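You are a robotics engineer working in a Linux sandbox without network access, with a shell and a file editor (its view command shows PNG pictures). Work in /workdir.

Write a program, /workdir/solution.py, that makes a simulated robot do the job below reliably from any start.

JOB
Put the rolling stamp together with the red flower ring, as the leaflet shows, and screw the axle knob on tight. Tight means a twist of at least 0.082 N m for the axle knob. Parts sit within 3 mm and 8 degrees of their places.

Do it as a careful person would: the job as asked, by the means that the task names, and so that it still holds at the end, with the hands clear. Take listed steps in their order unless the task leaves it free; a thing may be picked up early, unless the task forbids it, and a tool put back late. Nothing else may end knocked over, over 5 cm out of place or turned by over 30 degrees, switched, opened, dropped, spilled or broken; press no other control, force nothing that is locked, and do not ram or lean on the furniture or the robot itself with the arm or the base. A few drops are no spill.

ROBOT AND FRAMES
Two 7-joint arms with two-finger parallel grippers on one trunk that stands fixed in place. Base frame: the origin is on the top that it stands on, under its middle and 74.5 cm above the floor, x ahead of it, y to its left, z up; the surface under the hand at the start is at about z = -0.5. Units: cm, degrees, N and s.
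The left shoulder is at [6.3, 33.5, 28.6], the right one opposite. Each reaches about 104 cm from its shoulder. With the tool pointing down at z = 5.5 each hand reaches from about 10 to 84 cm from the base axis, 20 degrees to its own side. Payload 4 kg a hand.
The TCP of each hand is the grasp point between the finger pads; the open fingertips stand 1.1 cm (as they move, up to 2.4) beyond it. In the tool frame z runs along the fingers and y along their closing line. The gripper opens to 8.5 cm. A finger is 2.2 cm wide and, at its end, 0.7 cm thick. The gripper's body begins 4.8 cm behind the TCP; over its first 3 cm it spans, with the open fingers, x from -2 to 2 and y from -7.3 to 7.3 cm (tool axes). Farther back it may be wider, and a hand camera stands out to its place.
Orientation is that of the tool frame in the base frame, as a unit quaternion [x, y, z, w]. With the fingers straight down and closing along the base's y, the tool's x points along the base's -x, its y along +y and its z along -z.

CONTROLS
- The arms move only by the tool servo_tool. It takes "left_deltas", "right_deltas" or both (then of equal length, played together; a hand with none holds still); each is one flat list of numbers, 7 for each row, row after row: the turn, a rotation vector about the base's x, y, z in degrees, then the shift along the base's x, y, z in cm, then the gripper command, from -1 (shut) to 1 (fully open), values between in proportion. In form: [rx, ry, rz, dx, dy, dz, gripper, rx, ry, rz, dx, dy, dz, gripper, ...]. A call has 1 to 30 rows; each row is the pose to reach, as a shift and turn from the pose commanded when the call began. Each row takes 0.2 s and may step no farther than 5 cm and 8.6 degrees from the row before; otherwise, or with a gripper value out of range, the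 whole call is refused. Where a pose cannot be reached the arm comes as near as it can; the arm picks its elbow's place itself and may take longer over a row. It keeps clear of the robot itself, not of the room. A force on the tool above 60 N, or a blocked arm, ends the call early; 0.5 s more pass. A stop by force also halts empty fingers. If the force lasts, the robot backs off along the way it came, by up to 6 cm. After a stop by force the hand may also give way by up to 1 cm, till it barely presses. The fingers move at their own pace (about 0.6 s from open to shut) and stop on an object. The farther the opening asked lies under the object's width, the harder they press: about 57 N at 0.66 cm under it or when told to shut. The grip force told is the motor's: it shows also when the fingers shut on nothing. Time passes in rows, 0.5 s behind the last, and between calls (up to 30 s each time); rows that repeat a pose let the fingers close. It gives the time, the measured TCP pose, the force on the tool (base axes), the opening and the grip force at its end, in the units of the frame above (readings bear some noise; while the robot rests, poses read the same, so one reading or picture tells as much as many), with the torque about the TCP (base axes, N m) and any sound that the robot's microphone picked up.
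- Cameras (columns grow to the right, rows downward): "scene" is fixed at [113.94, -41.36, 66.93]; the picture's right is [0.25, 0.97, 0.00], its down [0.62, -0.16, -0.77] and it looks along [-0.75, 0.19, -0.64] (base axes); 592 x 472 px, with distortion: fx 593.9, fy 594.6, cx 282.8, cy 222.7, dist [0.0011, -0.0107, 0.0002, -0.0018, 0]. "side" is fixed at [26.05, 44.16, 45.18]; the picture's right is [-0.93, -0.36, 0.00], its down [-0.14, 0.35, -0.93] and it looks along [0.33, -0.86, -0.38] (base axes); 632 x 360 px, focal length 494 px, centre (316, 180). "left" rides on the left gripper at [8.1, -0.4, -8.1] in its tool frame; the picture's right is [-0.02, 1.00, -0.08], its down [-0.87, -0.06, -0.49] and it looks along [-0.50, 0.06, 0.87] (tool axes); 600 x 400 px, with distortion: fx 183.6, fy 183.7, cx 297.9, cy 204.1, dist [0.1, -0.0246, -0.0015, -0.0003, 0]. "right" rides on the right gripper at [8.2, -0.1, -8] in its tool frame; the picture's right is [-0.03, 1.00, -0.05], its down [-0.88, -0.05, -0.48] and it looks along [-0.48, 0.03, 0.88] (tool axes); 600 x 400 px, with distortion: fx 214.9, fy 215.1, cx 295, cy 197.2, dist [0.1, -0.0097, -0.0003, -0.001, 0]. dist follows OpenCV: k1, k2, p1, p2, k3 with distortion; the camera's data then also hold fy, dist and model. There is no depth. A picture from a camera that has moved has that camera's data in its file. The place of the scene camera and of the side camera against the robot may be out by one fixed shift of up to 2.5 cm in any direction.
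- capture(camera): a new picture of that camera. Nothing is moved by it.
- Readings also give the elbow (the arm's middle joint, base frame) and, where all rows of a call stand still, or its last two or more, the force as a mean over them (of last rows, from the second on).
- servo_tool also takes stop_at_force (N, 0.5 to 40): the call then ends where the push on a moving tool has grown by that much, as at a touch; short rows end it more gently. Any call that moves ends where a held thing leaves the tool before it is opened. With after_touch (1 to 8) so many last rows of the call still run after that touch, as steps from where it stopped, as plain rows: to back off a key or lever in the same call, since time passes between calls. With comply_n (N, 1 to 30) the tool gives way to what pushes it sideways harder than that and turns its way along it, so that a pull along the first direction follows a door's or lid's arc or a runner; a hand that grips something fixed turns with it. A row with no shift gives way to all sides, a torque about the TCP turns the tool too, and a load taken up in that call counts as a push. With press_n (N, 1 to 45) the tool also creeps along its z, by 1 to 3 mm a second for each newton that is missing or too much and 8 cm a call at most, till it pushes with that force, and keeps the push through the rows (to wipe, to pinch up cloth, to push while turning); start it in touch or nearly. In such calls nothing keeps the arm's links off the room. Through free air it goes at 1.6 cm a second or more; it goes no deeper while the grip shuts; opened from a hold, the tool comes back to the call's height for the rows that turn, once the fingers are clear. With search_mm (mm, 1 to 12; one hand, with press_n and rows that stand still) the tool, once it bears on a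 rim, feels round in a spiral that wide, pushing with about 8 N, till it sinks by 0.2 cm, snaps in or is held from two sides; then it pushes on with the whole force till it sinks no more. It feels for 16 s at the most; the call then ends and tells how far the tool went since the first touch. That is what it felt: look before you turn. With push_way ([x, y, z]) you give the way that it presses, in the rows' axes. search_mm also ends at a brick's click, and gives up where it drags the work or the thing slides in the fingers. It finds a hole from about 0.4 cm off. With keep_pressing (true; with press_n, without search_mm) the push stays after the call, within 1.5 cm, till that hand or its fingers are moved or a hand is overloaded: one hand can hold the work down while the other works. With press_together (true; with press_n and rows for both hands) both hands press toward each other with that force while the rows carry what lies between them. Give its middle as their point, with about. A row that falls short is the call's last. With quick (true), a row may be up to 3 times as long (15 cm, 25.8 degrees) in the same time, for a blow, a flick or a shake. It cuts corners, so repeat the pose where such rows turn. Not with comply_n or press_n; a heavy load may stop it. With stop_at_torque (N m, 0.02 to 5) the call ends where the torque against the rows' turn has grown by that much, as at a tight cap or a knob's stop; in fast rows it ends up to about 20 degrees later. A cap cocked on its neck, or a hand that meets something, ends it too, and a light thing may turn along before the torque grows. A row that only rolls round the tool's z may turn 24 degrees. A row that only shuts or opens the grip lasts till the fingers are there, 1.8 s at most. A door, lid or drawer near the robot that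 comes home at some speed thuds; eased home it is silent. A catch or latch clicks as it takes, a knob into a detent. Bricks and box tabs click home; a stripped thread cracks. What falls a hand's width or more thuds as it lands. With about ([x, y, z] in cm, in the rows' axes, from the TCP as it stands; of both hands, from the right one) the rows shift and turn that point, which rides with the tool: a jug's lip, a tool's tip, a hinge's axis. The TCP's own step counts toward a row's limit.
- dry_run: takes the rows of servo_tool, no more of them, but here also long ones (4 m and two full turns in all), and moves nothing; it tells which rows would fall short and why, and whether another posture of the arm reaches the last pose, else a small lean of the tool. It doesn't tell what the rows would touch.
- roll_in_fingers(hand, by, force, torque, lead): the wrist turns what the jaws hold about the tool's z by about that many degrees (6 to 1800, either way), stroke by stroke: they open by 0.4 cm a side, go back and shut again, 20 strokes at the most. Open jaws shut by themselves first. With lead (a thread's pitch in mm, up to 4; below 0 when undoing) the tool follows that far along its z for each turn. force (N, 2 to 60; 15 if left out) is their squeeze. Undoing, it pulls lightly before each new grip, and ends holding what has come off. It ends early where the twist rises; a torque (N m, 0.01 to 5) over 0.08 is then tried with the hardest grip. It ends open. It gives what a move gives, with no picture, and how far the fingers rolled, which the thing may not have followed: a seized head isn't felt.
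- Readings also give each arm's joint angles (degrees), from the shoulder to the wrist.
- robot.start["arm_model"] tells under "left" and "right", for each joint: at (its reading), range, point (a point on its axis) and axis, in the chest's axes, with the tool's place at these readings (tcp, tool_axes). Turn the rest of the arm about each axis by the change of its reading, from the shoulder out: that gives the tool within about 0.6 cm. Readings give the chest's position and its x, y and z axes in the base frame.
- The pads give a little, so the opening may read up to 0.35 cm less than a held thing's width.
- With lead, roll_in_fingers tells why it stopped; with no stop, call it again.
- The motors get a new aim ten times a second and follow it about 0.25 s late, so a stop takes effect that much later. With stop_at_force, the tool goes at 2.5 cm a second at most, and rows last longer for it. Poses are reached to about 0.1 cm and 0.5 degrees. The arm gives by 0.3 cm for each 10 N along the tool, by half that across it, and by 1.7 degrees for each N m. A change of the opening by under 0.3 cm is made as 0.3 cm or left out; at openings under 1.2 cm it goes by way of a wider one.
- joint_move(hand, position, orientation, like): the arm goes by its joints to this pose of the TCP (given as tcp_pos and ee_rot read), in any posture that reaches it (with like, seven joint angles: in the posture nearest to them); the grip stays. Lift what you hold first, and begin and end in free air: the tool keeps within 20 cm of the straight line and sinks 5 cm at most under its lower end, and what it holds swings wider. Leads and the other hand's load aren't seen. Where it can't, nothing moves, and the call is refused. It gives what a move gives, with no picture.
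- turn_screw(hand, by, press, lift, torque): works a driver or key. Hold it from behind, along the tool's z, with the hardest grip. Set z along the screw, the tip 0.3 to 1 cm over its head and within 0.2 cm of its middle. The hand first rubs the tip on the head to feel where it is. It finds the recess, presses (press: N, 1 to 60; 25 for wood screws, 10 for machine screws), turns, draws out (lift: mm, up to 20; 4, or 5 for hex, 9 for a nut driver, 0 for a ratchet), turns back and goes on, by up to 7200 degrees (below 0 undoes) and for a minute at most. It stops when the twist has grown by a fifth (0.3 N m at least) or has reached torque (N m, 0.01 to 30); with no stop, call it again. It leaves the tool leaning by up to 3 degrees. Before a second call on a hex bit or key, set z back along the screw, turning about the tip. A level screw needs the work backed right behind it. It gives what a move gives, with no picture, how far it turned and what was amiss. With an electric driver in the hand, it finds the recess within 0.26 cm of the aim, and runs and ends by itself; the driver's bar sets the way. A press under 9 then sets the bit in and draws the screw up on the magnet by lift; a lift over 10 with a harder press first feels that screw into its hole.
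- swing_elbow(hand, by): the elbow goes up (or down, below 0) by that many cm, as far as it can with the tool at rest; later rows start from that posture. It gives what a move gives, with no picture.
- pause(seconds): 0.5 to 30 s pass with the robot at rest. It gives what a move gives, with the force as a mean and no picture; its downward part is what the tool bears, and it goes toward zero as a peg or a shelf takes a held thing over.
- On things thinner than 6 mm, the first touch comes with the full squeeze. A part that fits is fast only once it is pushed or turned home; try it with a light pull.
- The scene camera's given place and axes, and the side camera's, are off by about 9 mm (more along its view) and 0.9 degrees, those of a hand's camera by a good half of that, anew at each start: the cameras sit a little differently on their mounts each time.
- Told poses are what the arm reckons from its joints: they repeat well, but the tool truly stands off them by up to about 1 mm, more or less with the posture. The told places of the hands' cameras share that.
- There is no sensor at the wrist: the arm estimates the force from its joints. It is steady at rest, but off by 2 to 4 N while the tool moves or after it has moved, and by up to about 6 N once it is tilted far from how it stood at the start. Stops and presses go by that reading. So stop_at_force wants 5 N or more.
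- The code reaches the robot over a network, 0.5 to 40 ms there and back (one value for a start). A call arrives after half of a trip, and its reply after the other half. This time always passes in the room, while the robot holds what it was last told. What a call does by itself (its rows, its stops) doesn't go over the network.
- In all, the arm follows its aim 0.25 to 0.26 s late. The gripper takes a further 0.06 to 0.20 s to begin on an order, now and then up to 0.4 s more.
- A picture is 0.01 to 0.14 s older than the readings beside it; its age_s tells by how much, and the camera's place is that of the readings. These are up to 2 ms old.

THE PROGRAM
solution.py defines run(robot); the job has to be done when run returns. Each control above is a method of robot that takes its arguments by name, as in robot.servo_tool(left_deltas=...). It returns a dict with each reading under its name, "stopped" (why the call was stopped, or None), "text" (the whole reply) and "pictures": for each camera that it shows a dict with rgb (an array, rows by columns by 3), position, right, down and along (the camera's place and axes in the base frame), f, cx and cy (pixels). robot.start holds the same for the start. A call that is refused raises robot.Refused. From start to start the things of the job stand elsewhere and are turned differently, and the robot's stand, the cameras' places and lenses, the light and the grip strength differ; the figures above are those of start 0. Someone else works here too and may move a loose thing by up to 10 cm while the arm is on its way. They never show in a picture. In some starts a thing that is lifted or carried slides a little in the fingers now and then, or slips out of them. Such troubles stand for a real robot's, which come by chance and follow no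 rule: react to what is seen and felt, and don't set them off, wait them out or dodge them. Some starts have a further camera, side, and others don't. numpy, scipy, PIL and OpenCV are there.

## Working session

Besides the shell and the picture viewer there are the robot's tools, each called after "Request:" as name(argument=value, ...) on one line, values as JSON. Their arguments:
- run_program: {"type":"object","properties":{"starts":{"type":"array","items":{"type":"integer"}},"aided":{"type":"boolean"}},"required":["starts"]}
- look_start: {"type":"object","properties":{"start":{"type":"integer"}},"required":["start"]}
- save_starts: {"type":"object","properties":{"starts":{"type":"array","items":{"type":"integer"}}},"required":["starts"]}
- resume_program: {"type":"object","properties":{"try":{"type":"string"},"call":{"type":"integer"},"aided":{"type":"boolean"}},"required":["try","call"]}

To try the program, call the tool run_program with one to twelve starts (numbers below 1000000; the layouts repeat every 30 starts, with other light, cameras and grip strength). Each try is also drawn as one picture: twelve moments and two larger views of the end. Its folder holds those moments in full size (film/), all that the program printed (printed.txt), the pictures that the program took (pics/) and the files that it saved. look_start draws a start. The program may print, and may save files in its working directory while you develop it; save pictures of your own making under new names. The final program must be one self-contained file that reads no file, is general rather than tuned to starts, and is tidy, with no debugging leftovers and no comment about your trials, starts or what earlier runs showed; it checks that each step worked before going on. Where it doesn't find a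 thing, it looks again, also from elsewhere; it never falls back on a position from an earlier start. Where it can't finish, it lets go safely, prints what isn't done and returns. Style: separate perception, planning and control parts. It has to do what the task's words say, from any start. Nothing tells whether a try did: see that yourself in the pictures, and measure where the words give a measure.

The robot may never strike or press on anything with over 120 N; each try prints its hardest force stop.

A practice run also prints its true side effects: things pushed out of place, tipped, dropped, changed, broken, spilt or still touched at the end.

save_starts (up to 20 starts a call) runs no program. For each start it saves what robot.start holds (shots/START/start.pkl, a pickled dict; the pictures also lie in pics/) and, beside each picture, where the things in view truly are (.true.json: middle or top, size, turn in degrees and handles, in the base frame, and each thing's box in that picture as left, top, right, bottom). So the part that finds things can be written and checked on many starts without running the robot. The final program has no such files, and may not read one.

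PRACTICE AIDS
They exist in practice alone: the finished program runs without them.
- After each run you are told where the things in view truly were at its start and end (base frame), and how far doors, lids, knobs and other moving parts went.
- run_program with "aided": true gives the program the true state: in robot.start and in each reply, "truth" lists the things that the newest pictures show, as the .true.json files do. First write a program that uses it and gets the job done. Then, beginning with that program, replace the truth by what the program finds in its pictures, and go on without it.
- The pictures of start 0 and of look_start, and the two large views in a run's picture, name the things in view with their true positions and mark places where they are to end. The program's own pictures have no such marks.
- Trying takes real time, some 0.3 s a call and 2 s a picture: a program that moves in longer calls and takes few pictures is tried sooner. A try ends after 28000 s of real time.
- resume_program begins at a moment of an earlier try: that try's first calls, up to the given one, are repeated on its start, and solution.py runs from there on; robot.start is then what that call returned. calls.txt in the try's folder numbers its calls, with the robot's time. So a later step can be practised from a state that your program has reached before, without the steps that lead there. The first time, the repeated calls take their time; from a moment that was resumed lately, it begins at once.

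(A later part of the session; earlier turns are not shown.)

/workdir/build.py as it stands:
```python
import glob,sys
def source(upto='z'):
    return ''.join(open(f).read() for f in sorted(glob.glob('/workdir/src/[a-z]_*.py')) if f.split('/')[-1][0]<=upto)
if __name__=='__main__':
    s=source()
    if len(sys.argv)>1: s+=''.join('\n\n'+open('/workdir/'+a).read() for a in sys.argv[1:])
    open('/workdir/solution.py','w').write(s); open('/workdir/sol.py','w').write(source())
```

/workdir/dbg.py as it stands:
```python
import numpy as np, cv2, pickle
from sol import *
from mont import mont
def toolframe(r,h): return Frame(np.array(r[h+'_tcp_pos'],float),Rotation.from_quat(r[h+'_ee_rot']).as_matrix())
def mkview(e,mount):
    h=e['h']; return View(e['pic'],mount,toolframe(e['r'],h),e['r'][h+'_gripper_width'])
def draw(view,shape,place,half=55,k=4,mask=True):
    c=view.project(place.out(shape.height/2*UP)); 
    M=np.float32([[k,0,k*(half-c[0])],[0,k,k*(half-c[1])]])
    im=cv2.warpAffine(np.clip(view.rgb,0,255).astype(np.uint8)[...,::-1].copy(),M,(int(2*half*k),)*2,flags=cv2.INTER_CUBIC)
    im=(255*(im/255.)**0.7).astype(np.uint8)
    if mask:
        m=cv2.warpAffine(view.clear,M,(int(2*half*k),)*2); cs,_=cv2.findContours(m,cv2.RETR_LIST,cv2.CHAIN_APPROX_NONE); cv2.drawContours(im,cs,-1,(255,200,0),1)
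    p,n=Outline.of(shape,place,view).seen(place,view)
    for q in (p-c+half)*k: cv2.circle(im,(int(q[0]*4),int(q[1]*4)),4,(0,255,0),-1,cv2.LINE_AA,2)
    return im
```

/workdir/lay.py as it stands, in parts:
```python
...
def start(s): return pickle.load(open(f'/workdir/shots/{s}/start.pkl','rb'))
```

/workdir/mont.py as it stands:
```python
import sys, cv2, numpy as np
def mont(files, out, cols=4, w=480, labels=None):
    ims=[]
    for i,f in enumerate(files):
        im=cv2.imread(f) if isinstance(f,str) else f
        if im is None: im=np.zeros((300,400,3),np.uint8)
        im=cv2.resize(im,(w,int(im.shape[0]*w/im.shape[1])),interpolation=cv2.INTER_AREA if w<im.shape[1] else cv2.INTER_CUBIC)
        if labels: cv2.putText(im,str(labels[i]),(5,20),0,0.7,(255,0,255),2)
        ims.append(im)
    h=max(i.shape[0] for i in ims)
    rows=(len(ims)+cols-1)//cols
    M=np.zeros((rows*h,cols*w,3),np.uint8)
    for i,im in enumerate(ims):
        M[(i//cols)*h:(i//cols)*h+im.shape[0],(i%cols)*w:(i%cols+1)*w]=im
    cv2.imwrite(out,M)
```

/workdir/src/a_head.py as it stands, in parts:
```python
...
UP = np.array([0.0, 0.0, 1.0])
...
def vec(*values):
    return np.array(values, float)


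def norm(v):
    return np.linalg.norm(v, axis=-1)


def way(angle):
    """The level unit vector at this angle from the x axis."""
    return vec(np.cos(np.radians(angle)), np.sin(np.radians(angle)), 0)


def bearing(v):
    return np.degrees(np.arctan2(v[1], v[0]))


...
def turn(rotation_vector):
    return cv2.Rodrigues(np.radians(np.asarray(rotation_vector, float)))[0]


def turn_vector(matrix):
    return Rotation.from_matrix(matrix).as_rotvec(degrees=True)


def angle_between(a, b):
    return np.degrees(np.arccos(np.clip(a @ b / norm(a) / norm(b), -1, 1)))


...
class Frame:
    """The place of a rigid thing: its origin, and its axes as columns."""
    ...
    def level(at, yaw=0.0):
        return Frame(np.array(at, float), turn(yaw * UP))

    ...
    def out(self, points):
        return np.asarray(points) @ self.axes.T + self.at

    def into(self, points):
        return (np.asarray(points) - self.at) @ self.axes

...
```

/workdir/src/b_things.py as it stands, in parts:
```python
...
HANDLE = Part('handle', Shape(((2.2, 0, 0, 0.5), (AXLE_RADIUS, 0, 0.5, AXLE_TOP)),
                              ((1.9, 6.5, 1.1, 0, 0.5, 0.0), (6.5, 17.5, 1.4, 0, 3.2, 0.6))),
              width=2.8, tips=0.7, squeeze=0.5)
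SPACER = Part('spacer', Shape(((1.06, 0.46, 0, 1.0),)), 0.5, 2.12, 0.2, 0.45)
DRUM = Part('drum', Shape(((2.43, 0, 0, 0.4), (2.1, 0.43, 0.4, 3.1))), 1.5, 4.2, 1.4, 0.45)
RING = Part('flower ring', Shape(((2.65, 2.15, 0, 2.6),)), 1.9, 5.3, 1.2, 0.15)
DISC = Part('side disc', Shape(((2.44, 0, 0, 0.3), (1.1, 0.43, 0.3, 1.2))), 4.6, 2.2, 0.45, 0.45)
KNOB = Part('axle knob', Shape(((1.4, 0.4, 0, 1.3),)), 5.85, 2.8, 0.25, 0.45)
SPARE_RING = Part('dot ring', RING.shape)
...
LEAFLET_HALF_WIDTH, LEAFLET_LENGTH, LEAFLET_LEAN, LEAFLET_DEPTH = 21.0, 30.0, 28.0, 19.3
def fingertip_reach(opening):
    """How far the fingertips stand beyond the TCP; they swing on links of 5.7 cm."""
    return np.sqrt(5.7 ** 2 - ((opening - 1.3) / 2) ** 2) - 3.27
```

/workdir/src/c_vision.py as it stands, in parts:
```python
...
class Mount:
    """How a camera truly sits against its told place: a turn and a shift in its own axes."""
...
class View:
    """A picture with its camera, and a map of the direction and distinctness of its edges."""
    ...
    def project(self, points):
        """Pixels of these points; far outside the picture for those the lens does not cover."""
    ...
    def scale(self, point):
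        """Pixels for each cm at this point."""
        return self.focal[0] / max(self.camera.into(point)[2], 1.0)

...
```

View /workdir/v/a.png

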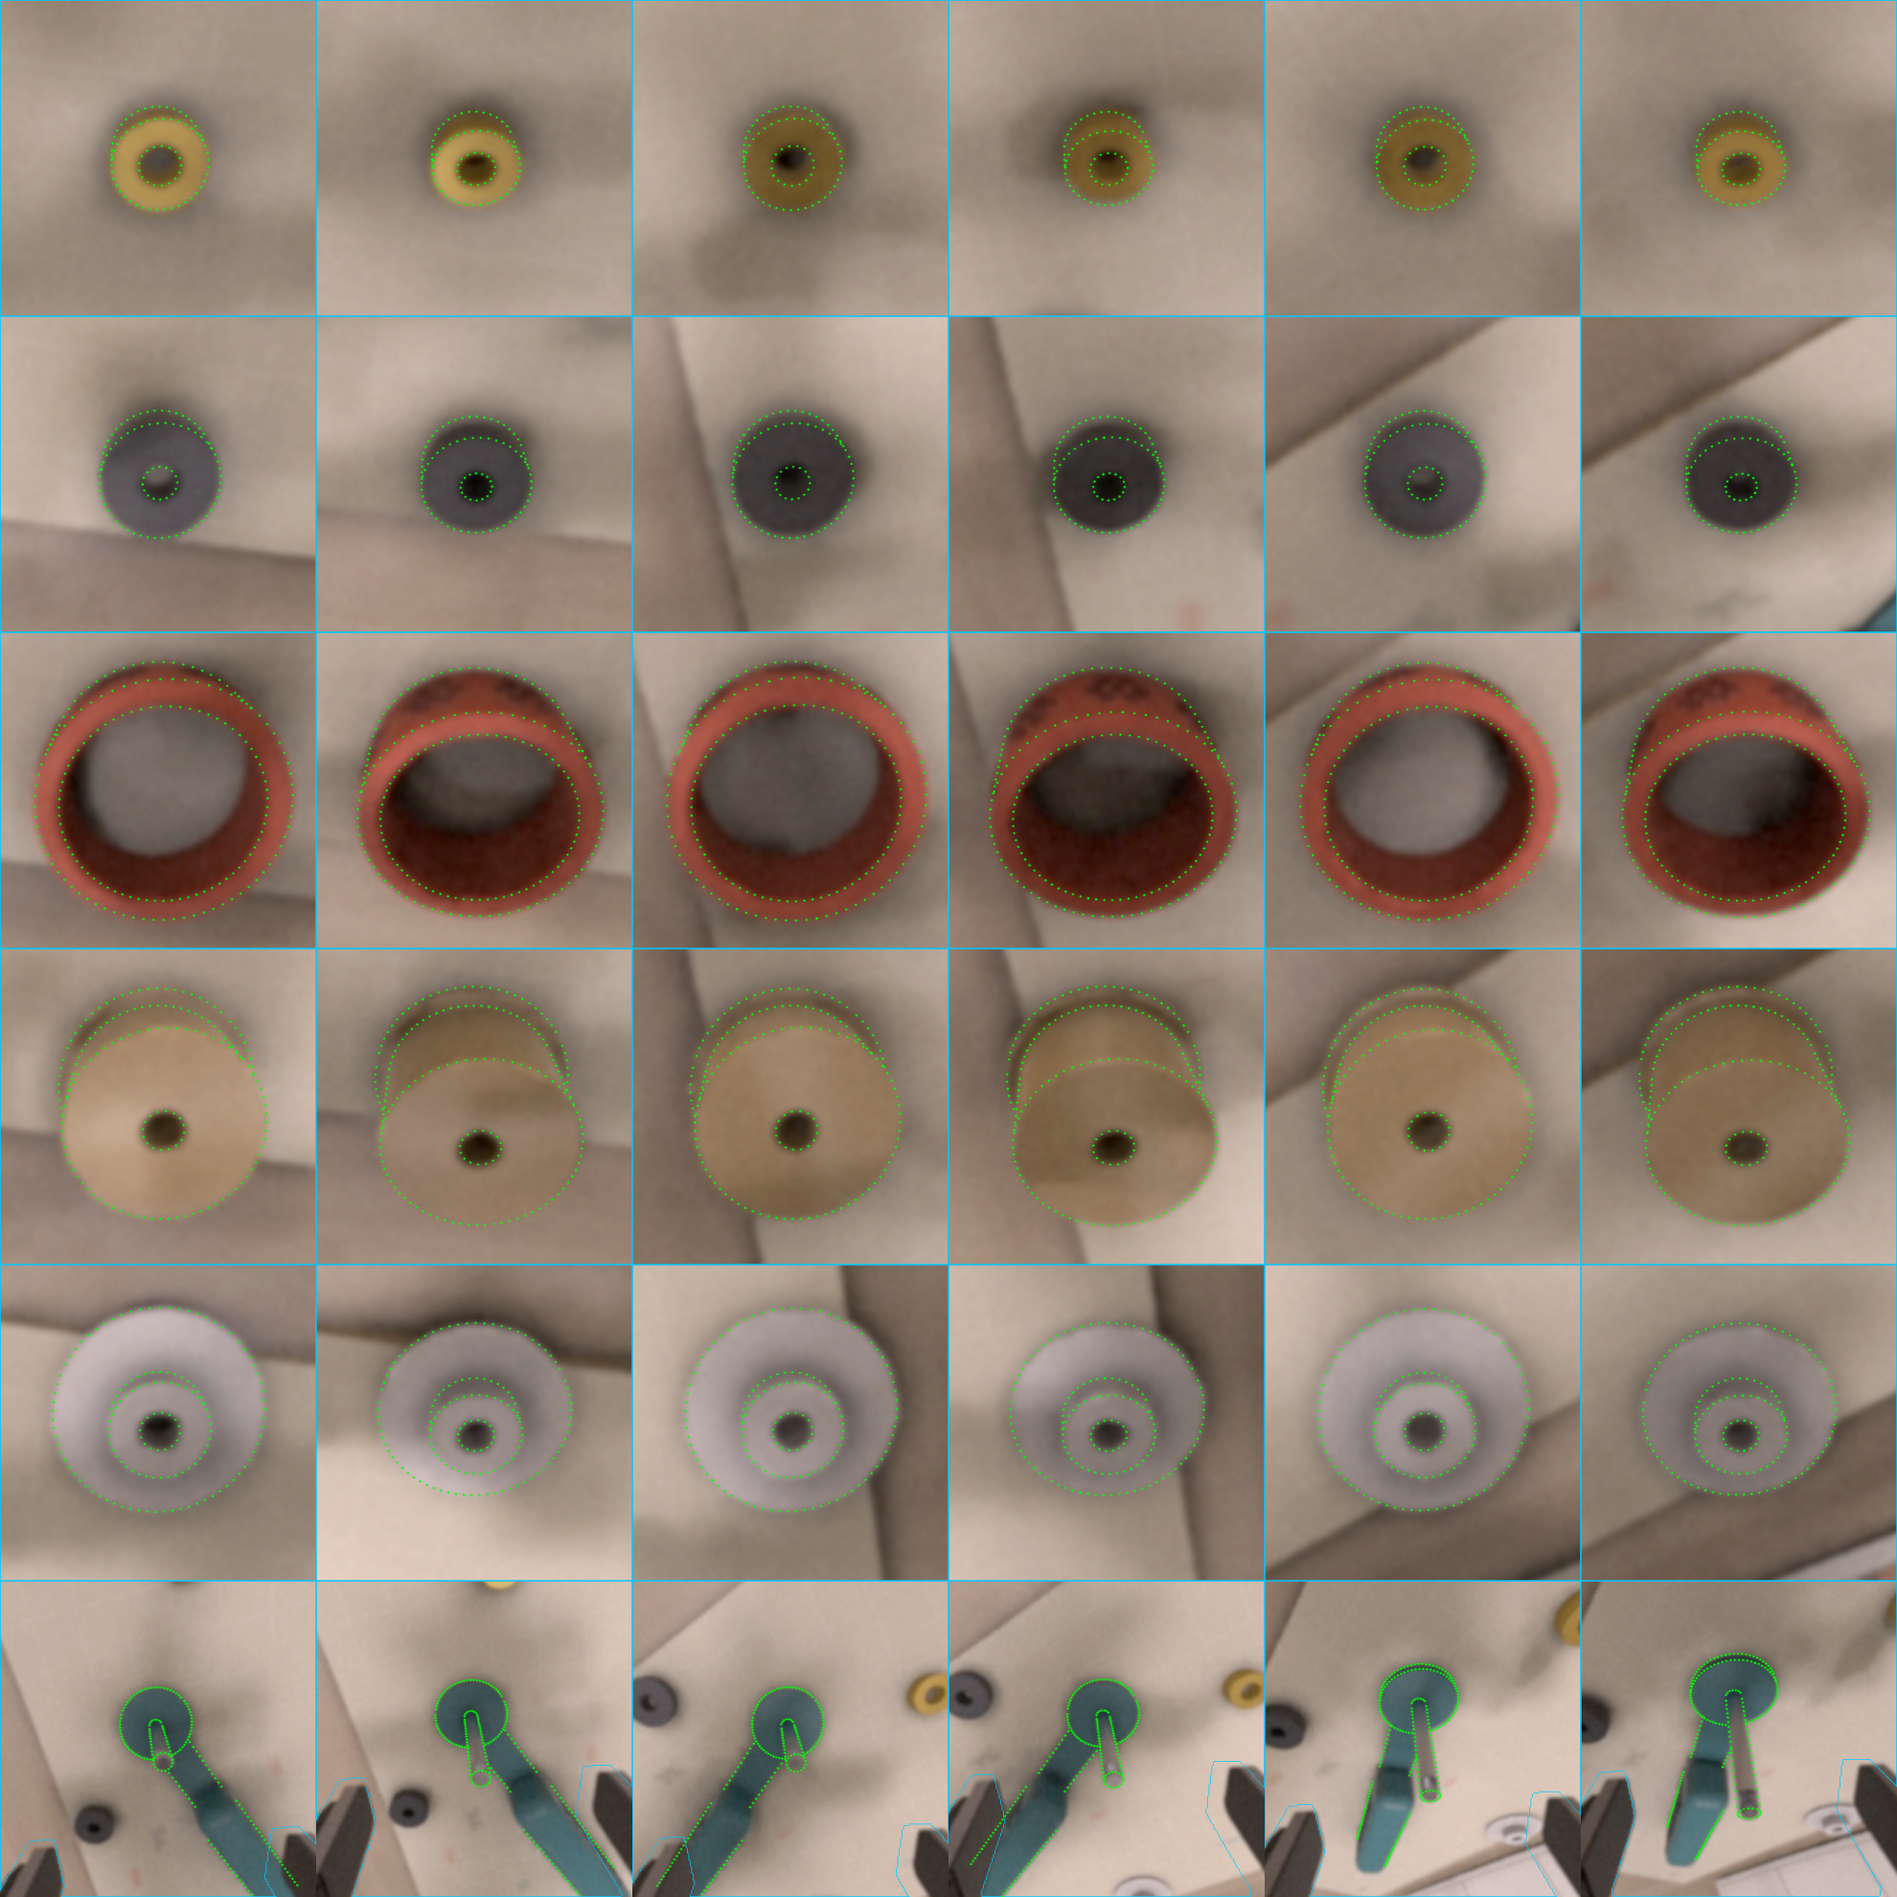

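```bash
cd /workdir && cat > src/e_planning.py <<'E'


# ======================================================================================
# Planning: reach, clearance and routes
# ======================================================================================

UPPER_ARM, FOREARM, HAND_LENGTH = 42.08, 31.43, 30.94
FINGERS_DOWN = np.diag([1.0, -1.0, -1.0])
HIGH = 34.0     # a TCP height at which the hand clears everything on the table


@dataclass(frozen=True)
class Pose:
    """A TCP pose: the camera's side faces the heading, and the fingers point tilt degrees that way."""
    at: np.ndarray
    heading: float
    tilt: float = 0.0
    roll: float = 0.0

    @property
    def frame(self):
        return Frame(self.at, turn(self.heading * UP) @ turn((0, -self.tilt, 0)) @ FINGERS_DOWN
                     @ turn(self.roll * UP))

    @staticmethod
    def placing(in_tool, point, heading, tilt=0.0):
        """The pose that brings a point given in the tool's frame to this point."""
        pose = Pose(np.zeros(3), heading, tilt)
        return pose.shifted(point - pose.frame.out(in_tool))

    def shifted(self, by):
        return replace(self, at=self.at + by)

    def at_height(self, z):
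        return self.shifted((z - self.at[2]) * UP)

    def blend(self, other, share):
        return Pose(*(a + share * (b - a) for a, b in zip(vars(self).values(), vars(other).values())))


def straight(start, goal, step=4.0, turn_step=8.0):
    """Poses from start (left out) to goal, no farther apart than the steps."""
    turning = abs(goal.roll - start.roll) + np.hypot(goal.heading - start.heading, goal.tilt - start.tilt)
    count = int(max(norm(goal.at - start.at) / step, turning / turn_step) - 1e-6) + 1
    return [start.blend(goal, k / count) for k in range(1, count + 1)]


def hand_balls(opening):
    """The hand as balls (x, y, z, radius) in the tool's frame."""
    tip, inner = fingertip_reach(opening), opening / 2
    half = [(x, inner + 0.4, tip - back, 0.45) for x in (-0.7, 0, 0.7) for back in (0.45, 1.3, 2.2, 3.1)]
    half += [(0, inner + 1.5, tip - 5.1, 1.8), (0, 4.2 + opening / 8, -7.0, 2.2), (-6, 2.2, -17, 3)]
    middle = [(0, 0, -10.5, 4.3), (8.7, 0, -9.3, 3.2), (0, 0, -17, 4.8), (0, 0, -24, 5)]
    return np.array(half + [(x, -y, z, r) for x, y, z, r in half] + middle)


class Limb:
    """The geometry of one arm that keeps its elbow up."""

    def __init__(self, shoulder):
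        self.shoulder = shoulder

    def azimuth(self, point):
        return bearing(point - self.shoulder)

    def distance(self, point):
        return norm((point - self.shoulder)[:2])

    def joints(self, tool):
        """The wrist and the elbow for this tool frame."""
        wrist = tool.out(-HAND_LENGTH * UP)
        span = wrist - self.shoulder
        cosine = (UPPER_ARM ** 2 + span @ span - FOREARM ** 2) / (2 * UPPER_ARM * norm(span))
        rise = np.arcsin(span[2] / norm(span)) + np.arccos(np.clip(cosine, -1, 1))
        return wrist, self.shoulder + UPPER_ARM * (np.cos(rise) * way(bearing(span)) + np.sin(rise) * UP)

    def slack(self, pose):
        """About how many cm the pose lies inside the arm's reach; below 0 it is outside."""
        tool = pose.frame
        wrist, elbow = self.joints(tool)
        span, azimuth = norm(wrist - self.shoulder), self.azimuth(wrist)
        return min(72.0 - span, span - 26.0, (112 - angle_between(wrist - elbow, tool.axes[:, 2])) / 2,
                   (elbow - self.shoulder) @ way(azimuth) + 1,
                   (140 - abs(pose.heading - pose.roll - azimuth)) / 2)

    def within_reach(self, pose):
        """The pose itself, or the nearest one in reach towards or away from the shoulder."""
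        outward = way(self.azimuth(pose.at))
        shifts = sorted(range(-40, 31), key=abs)
        return next((moved for moved in (pose.shifted(d * outward) for d in shifts)
                     if self.slack(moved) >= 0), pose)

    def balls(self, pose, opening):
        """Hand and arm as balls in the base frame."""
        tool = pose.frame
        wrist, elbow = self.joints(tool)
        hand = hand_balls(opening)
        links = np.r_[np.linspace(wrist, elbow, 6), np.linspace(elbow, self.shoulder, 7)[1:]]
        return np.r_[np.c_[tool.out(hand[:, :3]), hand[:, 3]], np.c_[links, np.full(len(links), 5.5)]]

    def swing(self, start, goal):
        """Poses from start to goal on an arc about the shoulder."""
        ends = [(self.azimuth(p.at), self.distance(p.at)) for p in (start, goal)]
        poses = straight(start, goal, step=3.0, turn_step=7.0)
        polar = np.linspace(*ends, len(poses) + 1)[1:]
        return [self.within_reach(replace(pose, at=vec(*(self.shoulder + r * way(a))[:2], pose.at[2])))
                for pose, (a, r) in zip(poses[:-1], polar)] + [goal]


def posts(shape, place):
    """A thing as upright posts (x, y, radius, top)."""
    if place.tilt > 30:
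        return [(*place.out(shape.height / 2 * UP)[:2], shape.radius + 0.6, place.at[2] + shape.radius + 0.5)]
    result = [(*place.at[:2], r, place.at[2] + top + r * np.sin(np.radians(place.tilt)))
              for r, _, _, top in shape.tubes]
    for x0, x1, half, _, top, _ in shape.bars:
        result += [(*place.out((x, 0, 0))[:2], half, place.at[2] + top)
                   for x in np.linspace(x0 + 1, x1 - 1, int(x1 - x0))]
    return result


@dataclass
class Obstacles:
    """What a hand has to keep clear of, each with its margin included."""
    floor: float
    posts: np.ndarray
    balls: np.ndarray
    leaflet: Frame = None

    def clearance(self, balls):
        centres, radii = balls[:, :3], balls[:, 3]
        aside = norm(centres[:, None, :2] - self.posts[:, :2]) - self.posts[:, 2]
        above = centres[:, 2:] - self.posts[:, 3]
        to_posts = np.where((aside > 0) & (above > 0), np.hypot(aside, above), np.maximum(aside, above))
        gaps = [to_posts.min(1), (norm(centres[:, None] - self.balls[:, :3]) - self.balls[:, 3]).min(1),
                np.where(radii > 1, centres[:, 2] - self.floor, np.inf)]
        if self.leaflet is not None:
            x, y, z = self.leaflet.into(centres).T
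            lean = np.radians(LEAFLET_LEAN)
            sides = np.stack([abs(x) - LEAFLET_HALF_WIDTH, z * np.sin(lean) - y * np.cos(lean),
                              z - LEAFLET_LENGTH * np.cos(lean), y - LEAFLET_DEPTH - 20])
            gaps.append(sides.max(0) - 1.5)
        return (np.min(gaps, 0) - radii).min()


def route(limb, start, goal, obstacles, opening, load=(), lowest=0.0):
    """Poses of a clear way from start to goal, as low as can be but over lowest; None if there is none.

    load: balls in the tool's frame for what the hand holds.
    """
    def clearance(pose):
        carried = [np.r_[pose.frame.out(ball[:3]), ball[3]] for ball in load]
        return obstacles.clearance(np.vstack([limb.balls(pose, opening)] + carried))

    ends = [(pose.at, min(clearance(pose) - 0.1, 0.5)) for pose in (start, goal)]
    least_slack = min(limb.slack(start), limb.slack(goal), 0) - 0.5

    def passable(pose):
        needed = min([0.5] + [allowed for at, allowed in ends if norm((pose.at - at)[:2]) < 5])
        return limb.slack(pose) >= least_slack and clearance(pose) >= needed

    for height in (lowest, lowest + 4, lowest + 10, HIGH - 6, HIGH, HIGH + 6):
        up, over = (limb.within_reach(p.at_height(height)) if p.at[2] < height else p for p in (start, goal))
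        for crossing in (straight, limb.swing):
            corners = [start, up, *crossing(up, over), goal]
            legs = [(a, b) for a, b in zip(corners, corners[1:]) if a is not b]
            if all(passable(pose) for a, b in legs for pose in straight(a, b, step=2.0)):
                return [pose for a, b in legs for pose in straight(a, b, step=4.5, turn_step=8.4)]
    return None
E
python build.py; cat > /tmp/t2.py <<'E'
import sys,time; sys.path.insert(0,'/workdir')
from dbg import *; from lay import *
ims=[]
for s in (39,36,25,9,26,15,12,3):
    S=start(s); v=View(S['pictures']['scene']); im=cv2.resize(S['pictures']['scene']['rgb'][...,::-1].copy(),None,fx=2,fy=2)
    for h in('left','right'):
        T=toolframe(S,h)
        for b in hand_balls(8.5):
            p=T.out(b[:3]); c=v.project(p)*2; cv2.circle(im,(int(c[0]),int(c[1])),int(b[3]*v.scale(p)*2),(0,255,0),1)
    ims.append(im[:600])
mont(ims,'/workdir/v/a.png',2,950)
E
python /tmp/t2.py
```

```text
(no output)
```

View /workdir/v/a.png

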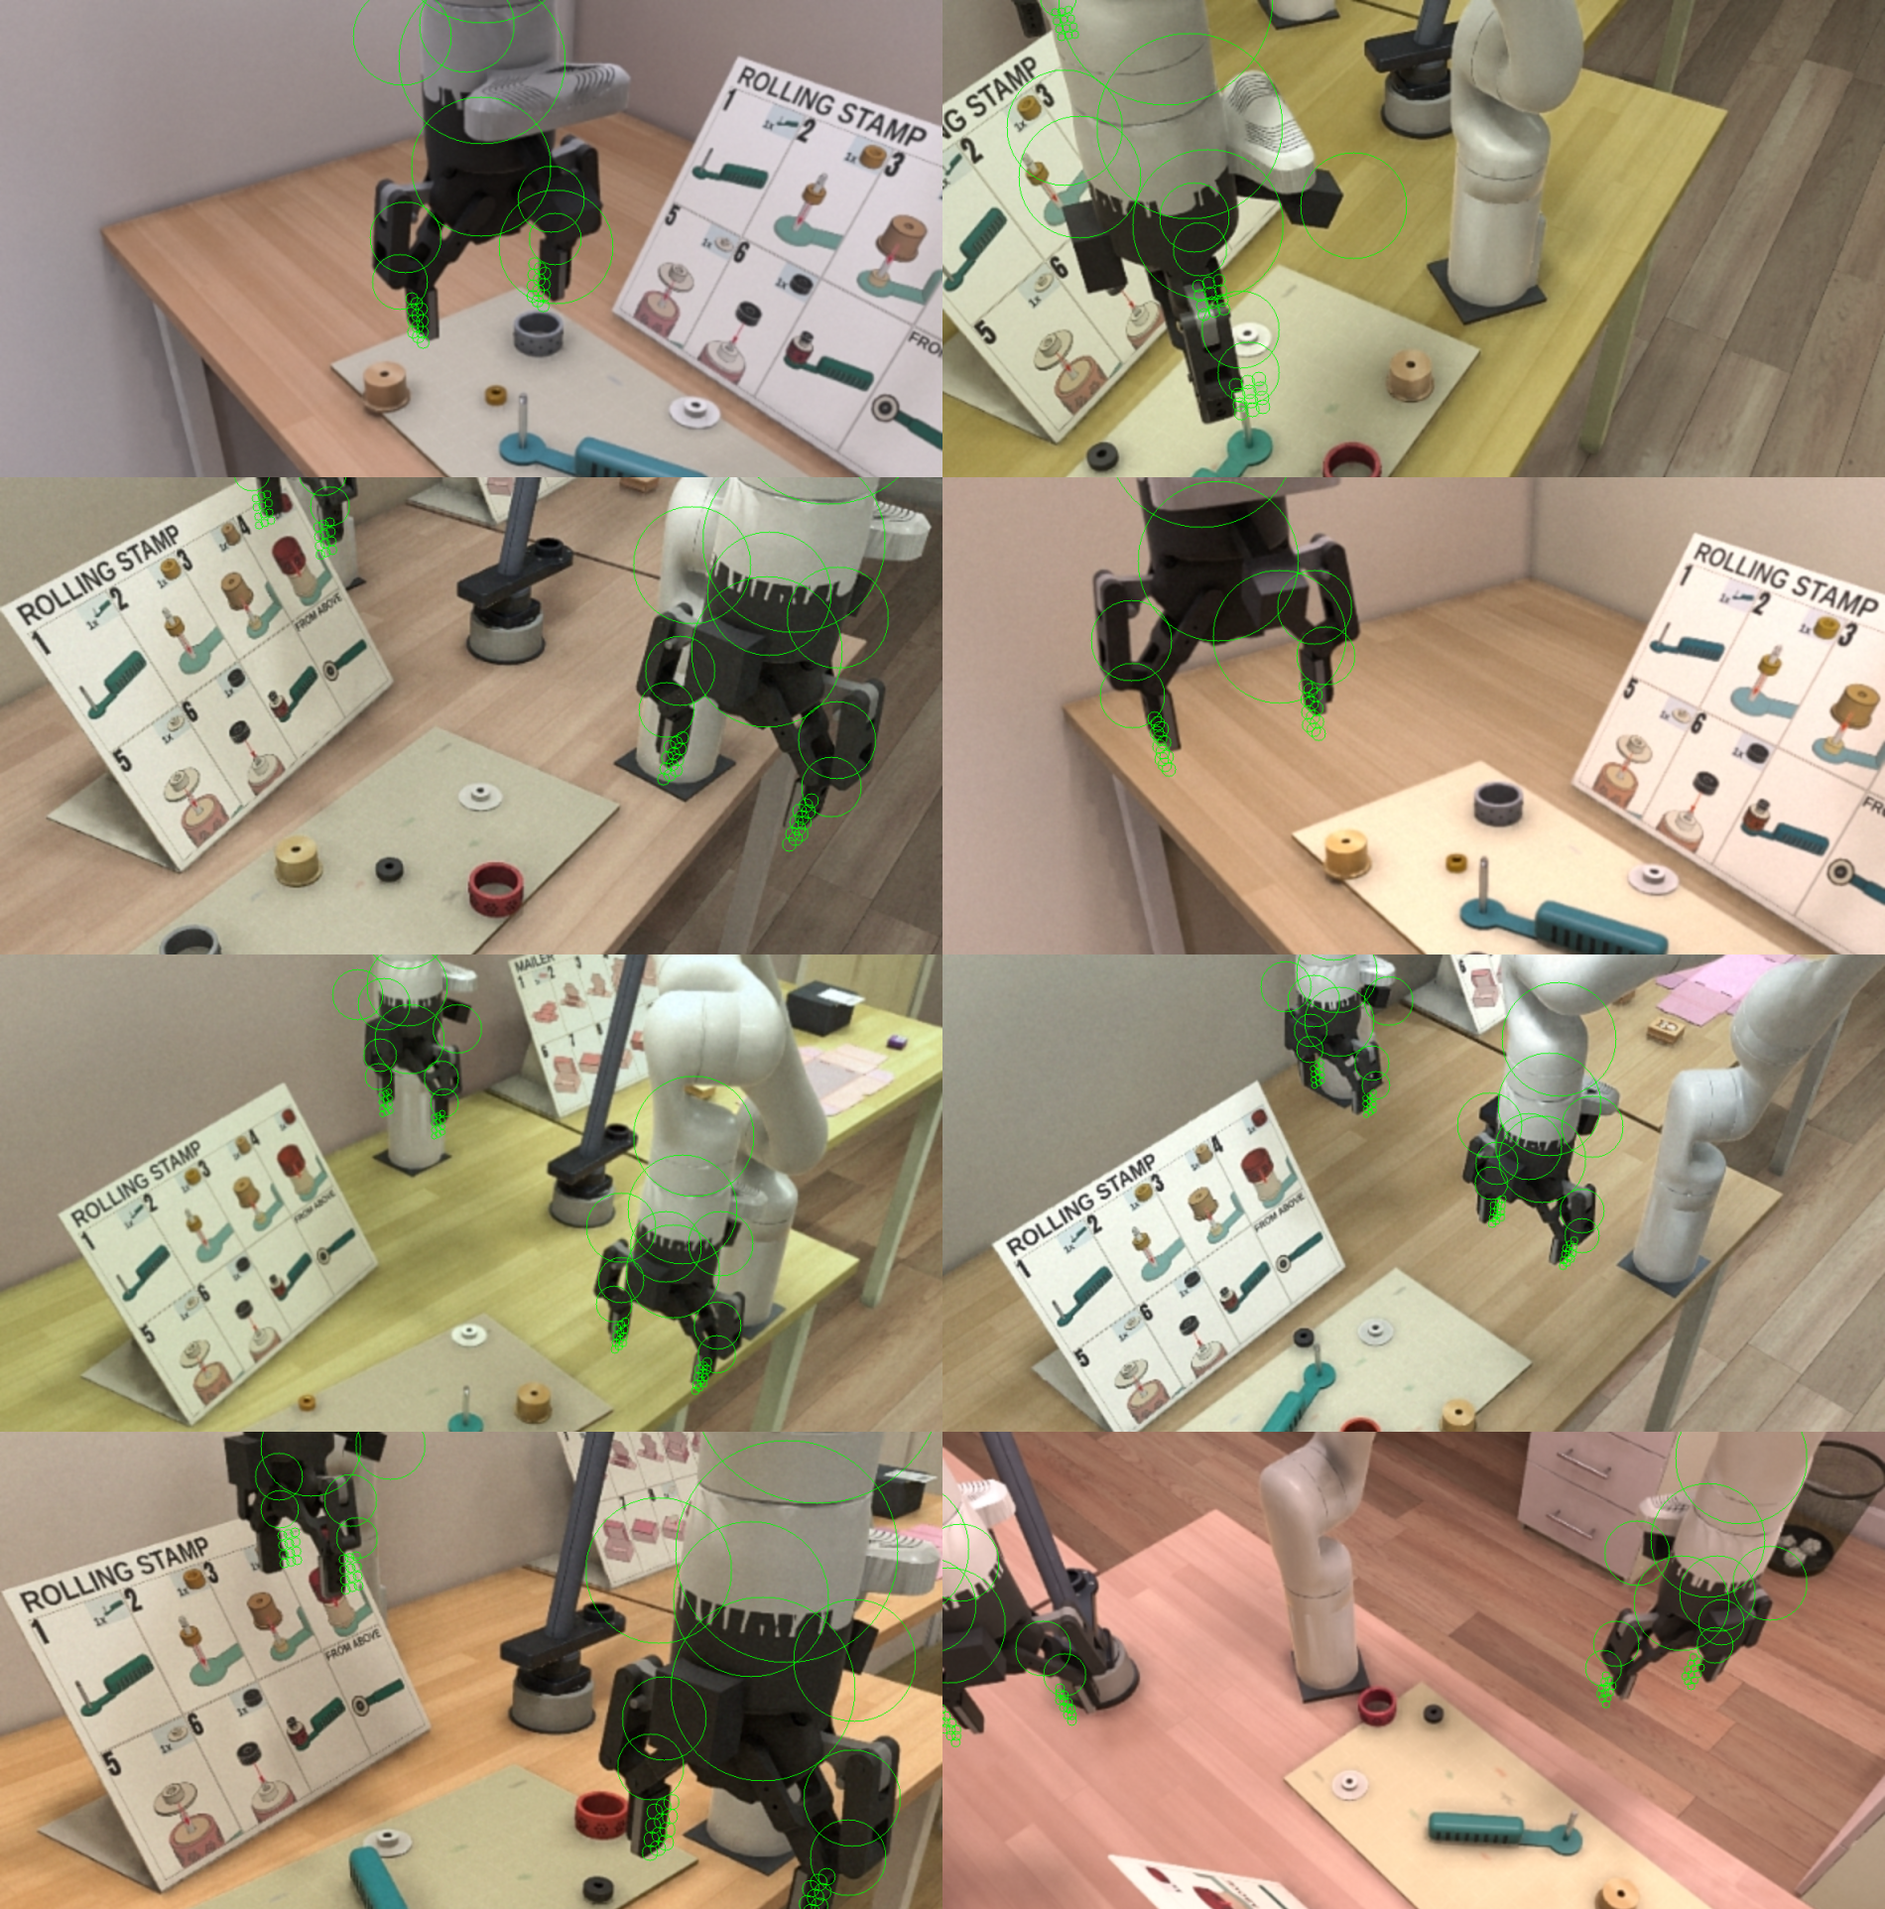

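```bash
cd /workdir && python - <<'E'
s=open('src/e_planning.py').read()
s=s.replace("(-6, 2.2, -17, 3)]","(5.5, 2.5, -15.5, 3)]").replace("(8.7, 0, -9.3, 3.2), (0, 0, -17, 4.8)","(8.4, 0, -9.0, 3.0), (-5.3, 0, -8.8, 3.0), (0, 0, -17, 4.8)")
s+='''

def attitudes(limb, point, tilts=(0, 10, -10, 20, -20, 30, -30, 40, -40)):
    """Headings and tilts for working at a point, each with its cost, the easiest first."""
    options = [(abs(swing) / 60 + abs(tilt) / 4, limb.azimuth(point) + swing, tilt)
               for swing in range(-120, 121, 15) for tilt in tilts]
    return sorted(options, key=lambda option: option[0])


def room(limb, pose, obstacles, opening):
    """The clearance of the arm at a pose; far below 0 if the pose is out of reach."""
    return obstacles.clearance(limb.balls(pose, opening)) if limb.slack(pose) >= 0 else -9.0


def plan_looks(limb, point, spots, obstacles, opening, lowest):
    """Poses of one attitude that have the point at each of these spots of the tool's frame."""
    for _, heading, tilt in attitudes(limb, point):
        poses = [Pose.placing(spot, point, heading, tilt) for spot in spots]
        poses = [pose.at_height(max(pose.at[2], lowest)) for pose in poses]
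        if all(room(limb, pose, obstacles, opening) >= 1.0 for pose in poses):
            return poses
    return None
'''
open('src/e_planning.py','w').write(s)
E
cat > src/g_control.py <<'E'


# ======================================================================================
# Control: one arm
# ======================================================================================

WIDE_OPEN = 8.5


class Arm:
    """Moves one hand and keeps its latest readings."""

    def __init__(self, robot, side):
        self.robot, self.side, self.reading = robot, side, robot.start
        joints = robot.start['arm_model'][side]['point']
        self.limb = Limb(vec(*joints[0][:2], joints[1][2]) + robot.start['chest position'])
        self.mount = Mount()
        self.aim = self.tool                # what the arm was last told
        self.pose = Pose(self.tool.at, self.tool.yaw)
        self.opening = WIDE_OPEN

    def _read(self, name):
        return np.array(self.reading[f'{self.side}_{name}'], float)

    @property
    def tool(self):
        return Frame(self._read('tcp_pos'), Rotation.from_quat(self._read('ee_rot')).as_matrix())

    @property
    def width(self):
        return float(self._read('gripper_width'))

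    @property
    def force(self):
        return self._read('force')

    @property
    def torque(self):
        return self._read('torque')

    def follow(self, poses, settle=1, **stops):
        """Run through the poses; tells whether the arm got to the last."""
        poses = list(poses) + [poses[-1]] * settle
        for first in range(0, len(poses), 30):
            chunk = poses[first:first + 30]
            rows = [[*turn_vector(frame.axes @ self.aim.axes.T), *(frame.at - self.aim.at),
                     np.clip(self.opening / WIDE_OPEN * 2 - 1, -1, 1)] for frame in (p.frame for p in chunk)]
            self.reading = self.robot.servo_tool(**{f'{self.side}_deltas': np.ravel(rows).tolist()}, **stops)
            self.pose, self.aim = chunk[-1], chunk[-1].frame
            if self.reading['stopped'] or self._miss(self.pose) > 1.0:
                self.pose, self.aim = replace(min(chunk, key=self._miss), at=self.tool.at), self.tool
                return False
        return True

    def _miss(self, pose):
        return norm(pose.at - self.tool.at) + norm(turn_vector(pose.frame.axes @ self.tool.axes.T)) / 5

    def go(self, pose, step=3.0, settle=1, **stops):
        return self.follow(straight(self.pose, pose, step), settle, **stops)

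    def set_jaws(self, opening):
        self.opening = opening
        self.follow([self.pose], settle=2)

    def reset_posture(self, pose):
        """Go to a pose by the joints, ending with the elbow up and the wrist untwisted."""
        azimuth = self.limb.azimuth(pose.at) * (-1 if self.side == 'left' else 1)
        self.reading = self.robot.joint_move(
            hand=self.side, position=pose.at.tolist(), like=[float(azimuth), 15, 0, 80, 0, 70, 0],
            orientation=Rotation.from_matrix(pose.frame.axes).as_quat().tolist())
        self.pose, self.aim = pose, pose.frame

    def look(self):
        picture = self.robot.capture(camera=self.side)['pictures'][self.side]
        return View(picture, self.mount, self.tool, self.width)
E
cat > dev_collect.py <<'E'
import pickle, json
def truth_frames(T):
    out={}
    for n,t in T.items():
        at=vec(*t['centre'][:2],t['foot_top_z'][0])
        if n=='roller handle': at=at-7.65*way(t['yaw'])
        if n=='project board': at[2]=t['foot_top_z'][1]
        if 'leaflet' in n: at=at-9.65*way(t['yaw']+90)
        out[n]=Frame.level(at,t['yaw'])
    return out
NAMES={'roller handle':HANDLE,'spacer':SPACER,'roller drum':DRUM,'flower ring':RING,'side disc':DISC,'axle knob':KNOB,'dot ring':SPARE_RING}
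def run(robot):
    LOG=[]; T={t['name']:t for t in robot.start['truth']}
    def snap(arm,tag,cam=None):
        r=robot.capture(camera=cam or arm.side); T.update({t['name']:t for t in r['truth']})
        LOG.append(dict(tag=tag,pic=r['pictures'][cam or arm.side],r={k:v for k,v in arm.reading.items() if k not in('pictures','truth')},h=arm.side,truth=dict(T)))
    arms={s:Arm(robot,s) for s in('left','right')}
    LOG.append(dict(tag='start',start=robot.start))
    try:
        for a in arms.values():
            az=a.limb.azimuth(a.tool.at); p=a.limb.shoulder+50*way(az); p[2]=HIGH
            a.reset_posture(Pose(p,az,25)); a.follow([a.pose]); snap(a,'overview'); print(a.side,a._read('joint angles'),a.tool.at-p)
        F=truth_frames(T); board=F['project board']; z0=board.at[2]
        w,o=sorted(arms.values(),key=lambda a:a.limb.distance(board.at))
        def obst(other):
            P=[p for n,f in F.items() if n in NAMES for p in posts(NAMES[n].shape,f)]+[(0,0,8,100)]+[(*a.limb.shoulder[:2],4.6,20) for a in arms.values()]
            B=other.limb.balls(other.pose,8.5)+(0,0,0,2)
            return Obstacles(z0,np.array(P),B,F['rolling stamp leaflet'])
        az=o.limb.azimuth(o.pose.at); p=o.limb.shoulder+34*way(az); p[2]=HIGH
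        o.go(o.limb.within_reach(Pose(p,az))); print('park',o._read('joint angles'))
        snap(w,'scene','scene')
        def travel(goal):
            R=route(w.limb,w.pose,goal,obst(o),8.5,lowest=z0+9.5)
            if R is None: print('no route',goal); return False
            ok=w.follow(R,settle=2); print(len(R),ok,(w.tool.at-goal.at).round(2),round(goal.tilt),w._read('joint angles'),w.reading['stopped']); return ok
        for x in (24,8,-8,-24):
            pt=board.out((x,0,0)); L=plan_looks(w.limb,pt,[(0,0,18)],obst(o),8.5,z0+12)
            if L is None: print('no look',x); continue
            travel(L[0]); snap(w,'survey')
        F=truth_frames(T)
        cand=[n for n in NAMES if n in F and n not in('spacer',)]
        tg=min(cand,key=lambda n:abs(w.limb.distance(F[n].at)-46)+max(0,22+F['rolling stamp leaflet'].into(F[n].at)[1])); pt=F[tg].at; print(tg,w.limb.distance(pt))
        az=w.limb.azimuth(pt)
        for dh,tilt,spot in [(-80,0,(7,8,11)),(-80,0,(0,-7,11)),(-40,0,(4,0,11)),(0,0,(8,0,22)),(0,22,(0,6,12)),(0,22,(8,-6,12)),(0,0,(8,0,11)),(0,0,(-2,0,11)),(0,-22,(8,6,12)),(0,-22,(0,-6,12)),(40,0,(4,0,11)),(80,0,(0,7,11)),(80,0,(7,-8,11))]:
            g=Pose.placing(vec(*spot),pt,az+dh,tilt); g=g.at_height(max(g.at[2],z0+10))
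            if room(w.limb,g,obst(o),8.5)<1: print('skip',dh,tilt,spot); continue
            if travel(g): snap(w,'cal '+tg)
        g=Pose(pt+12*UP,az); travel(g); rng=np.random.default_rng(0)
        for k in range(8):
            g2=g.shifted(np.r_[rng.normal(0,0.07,2),0]); w.go(g2,settle=0); e1=w.tool.at-g2.at
            w.go(g2.shifted(-0.7*UP),step=0.15,settle=0); e2=w.tool.at-w.pose.at
            w.go(g2,settle=0); print('tap',(g2.at-g.at).round(2),e1.round(2),e2.round(2),(w.tool.at-g2.at).round(2),w.force)
    finally:
        pickle.dump(LOG,open('log.pkl','wb'))
E
python build.py dev_collect.py
```

```text
(no output)
```

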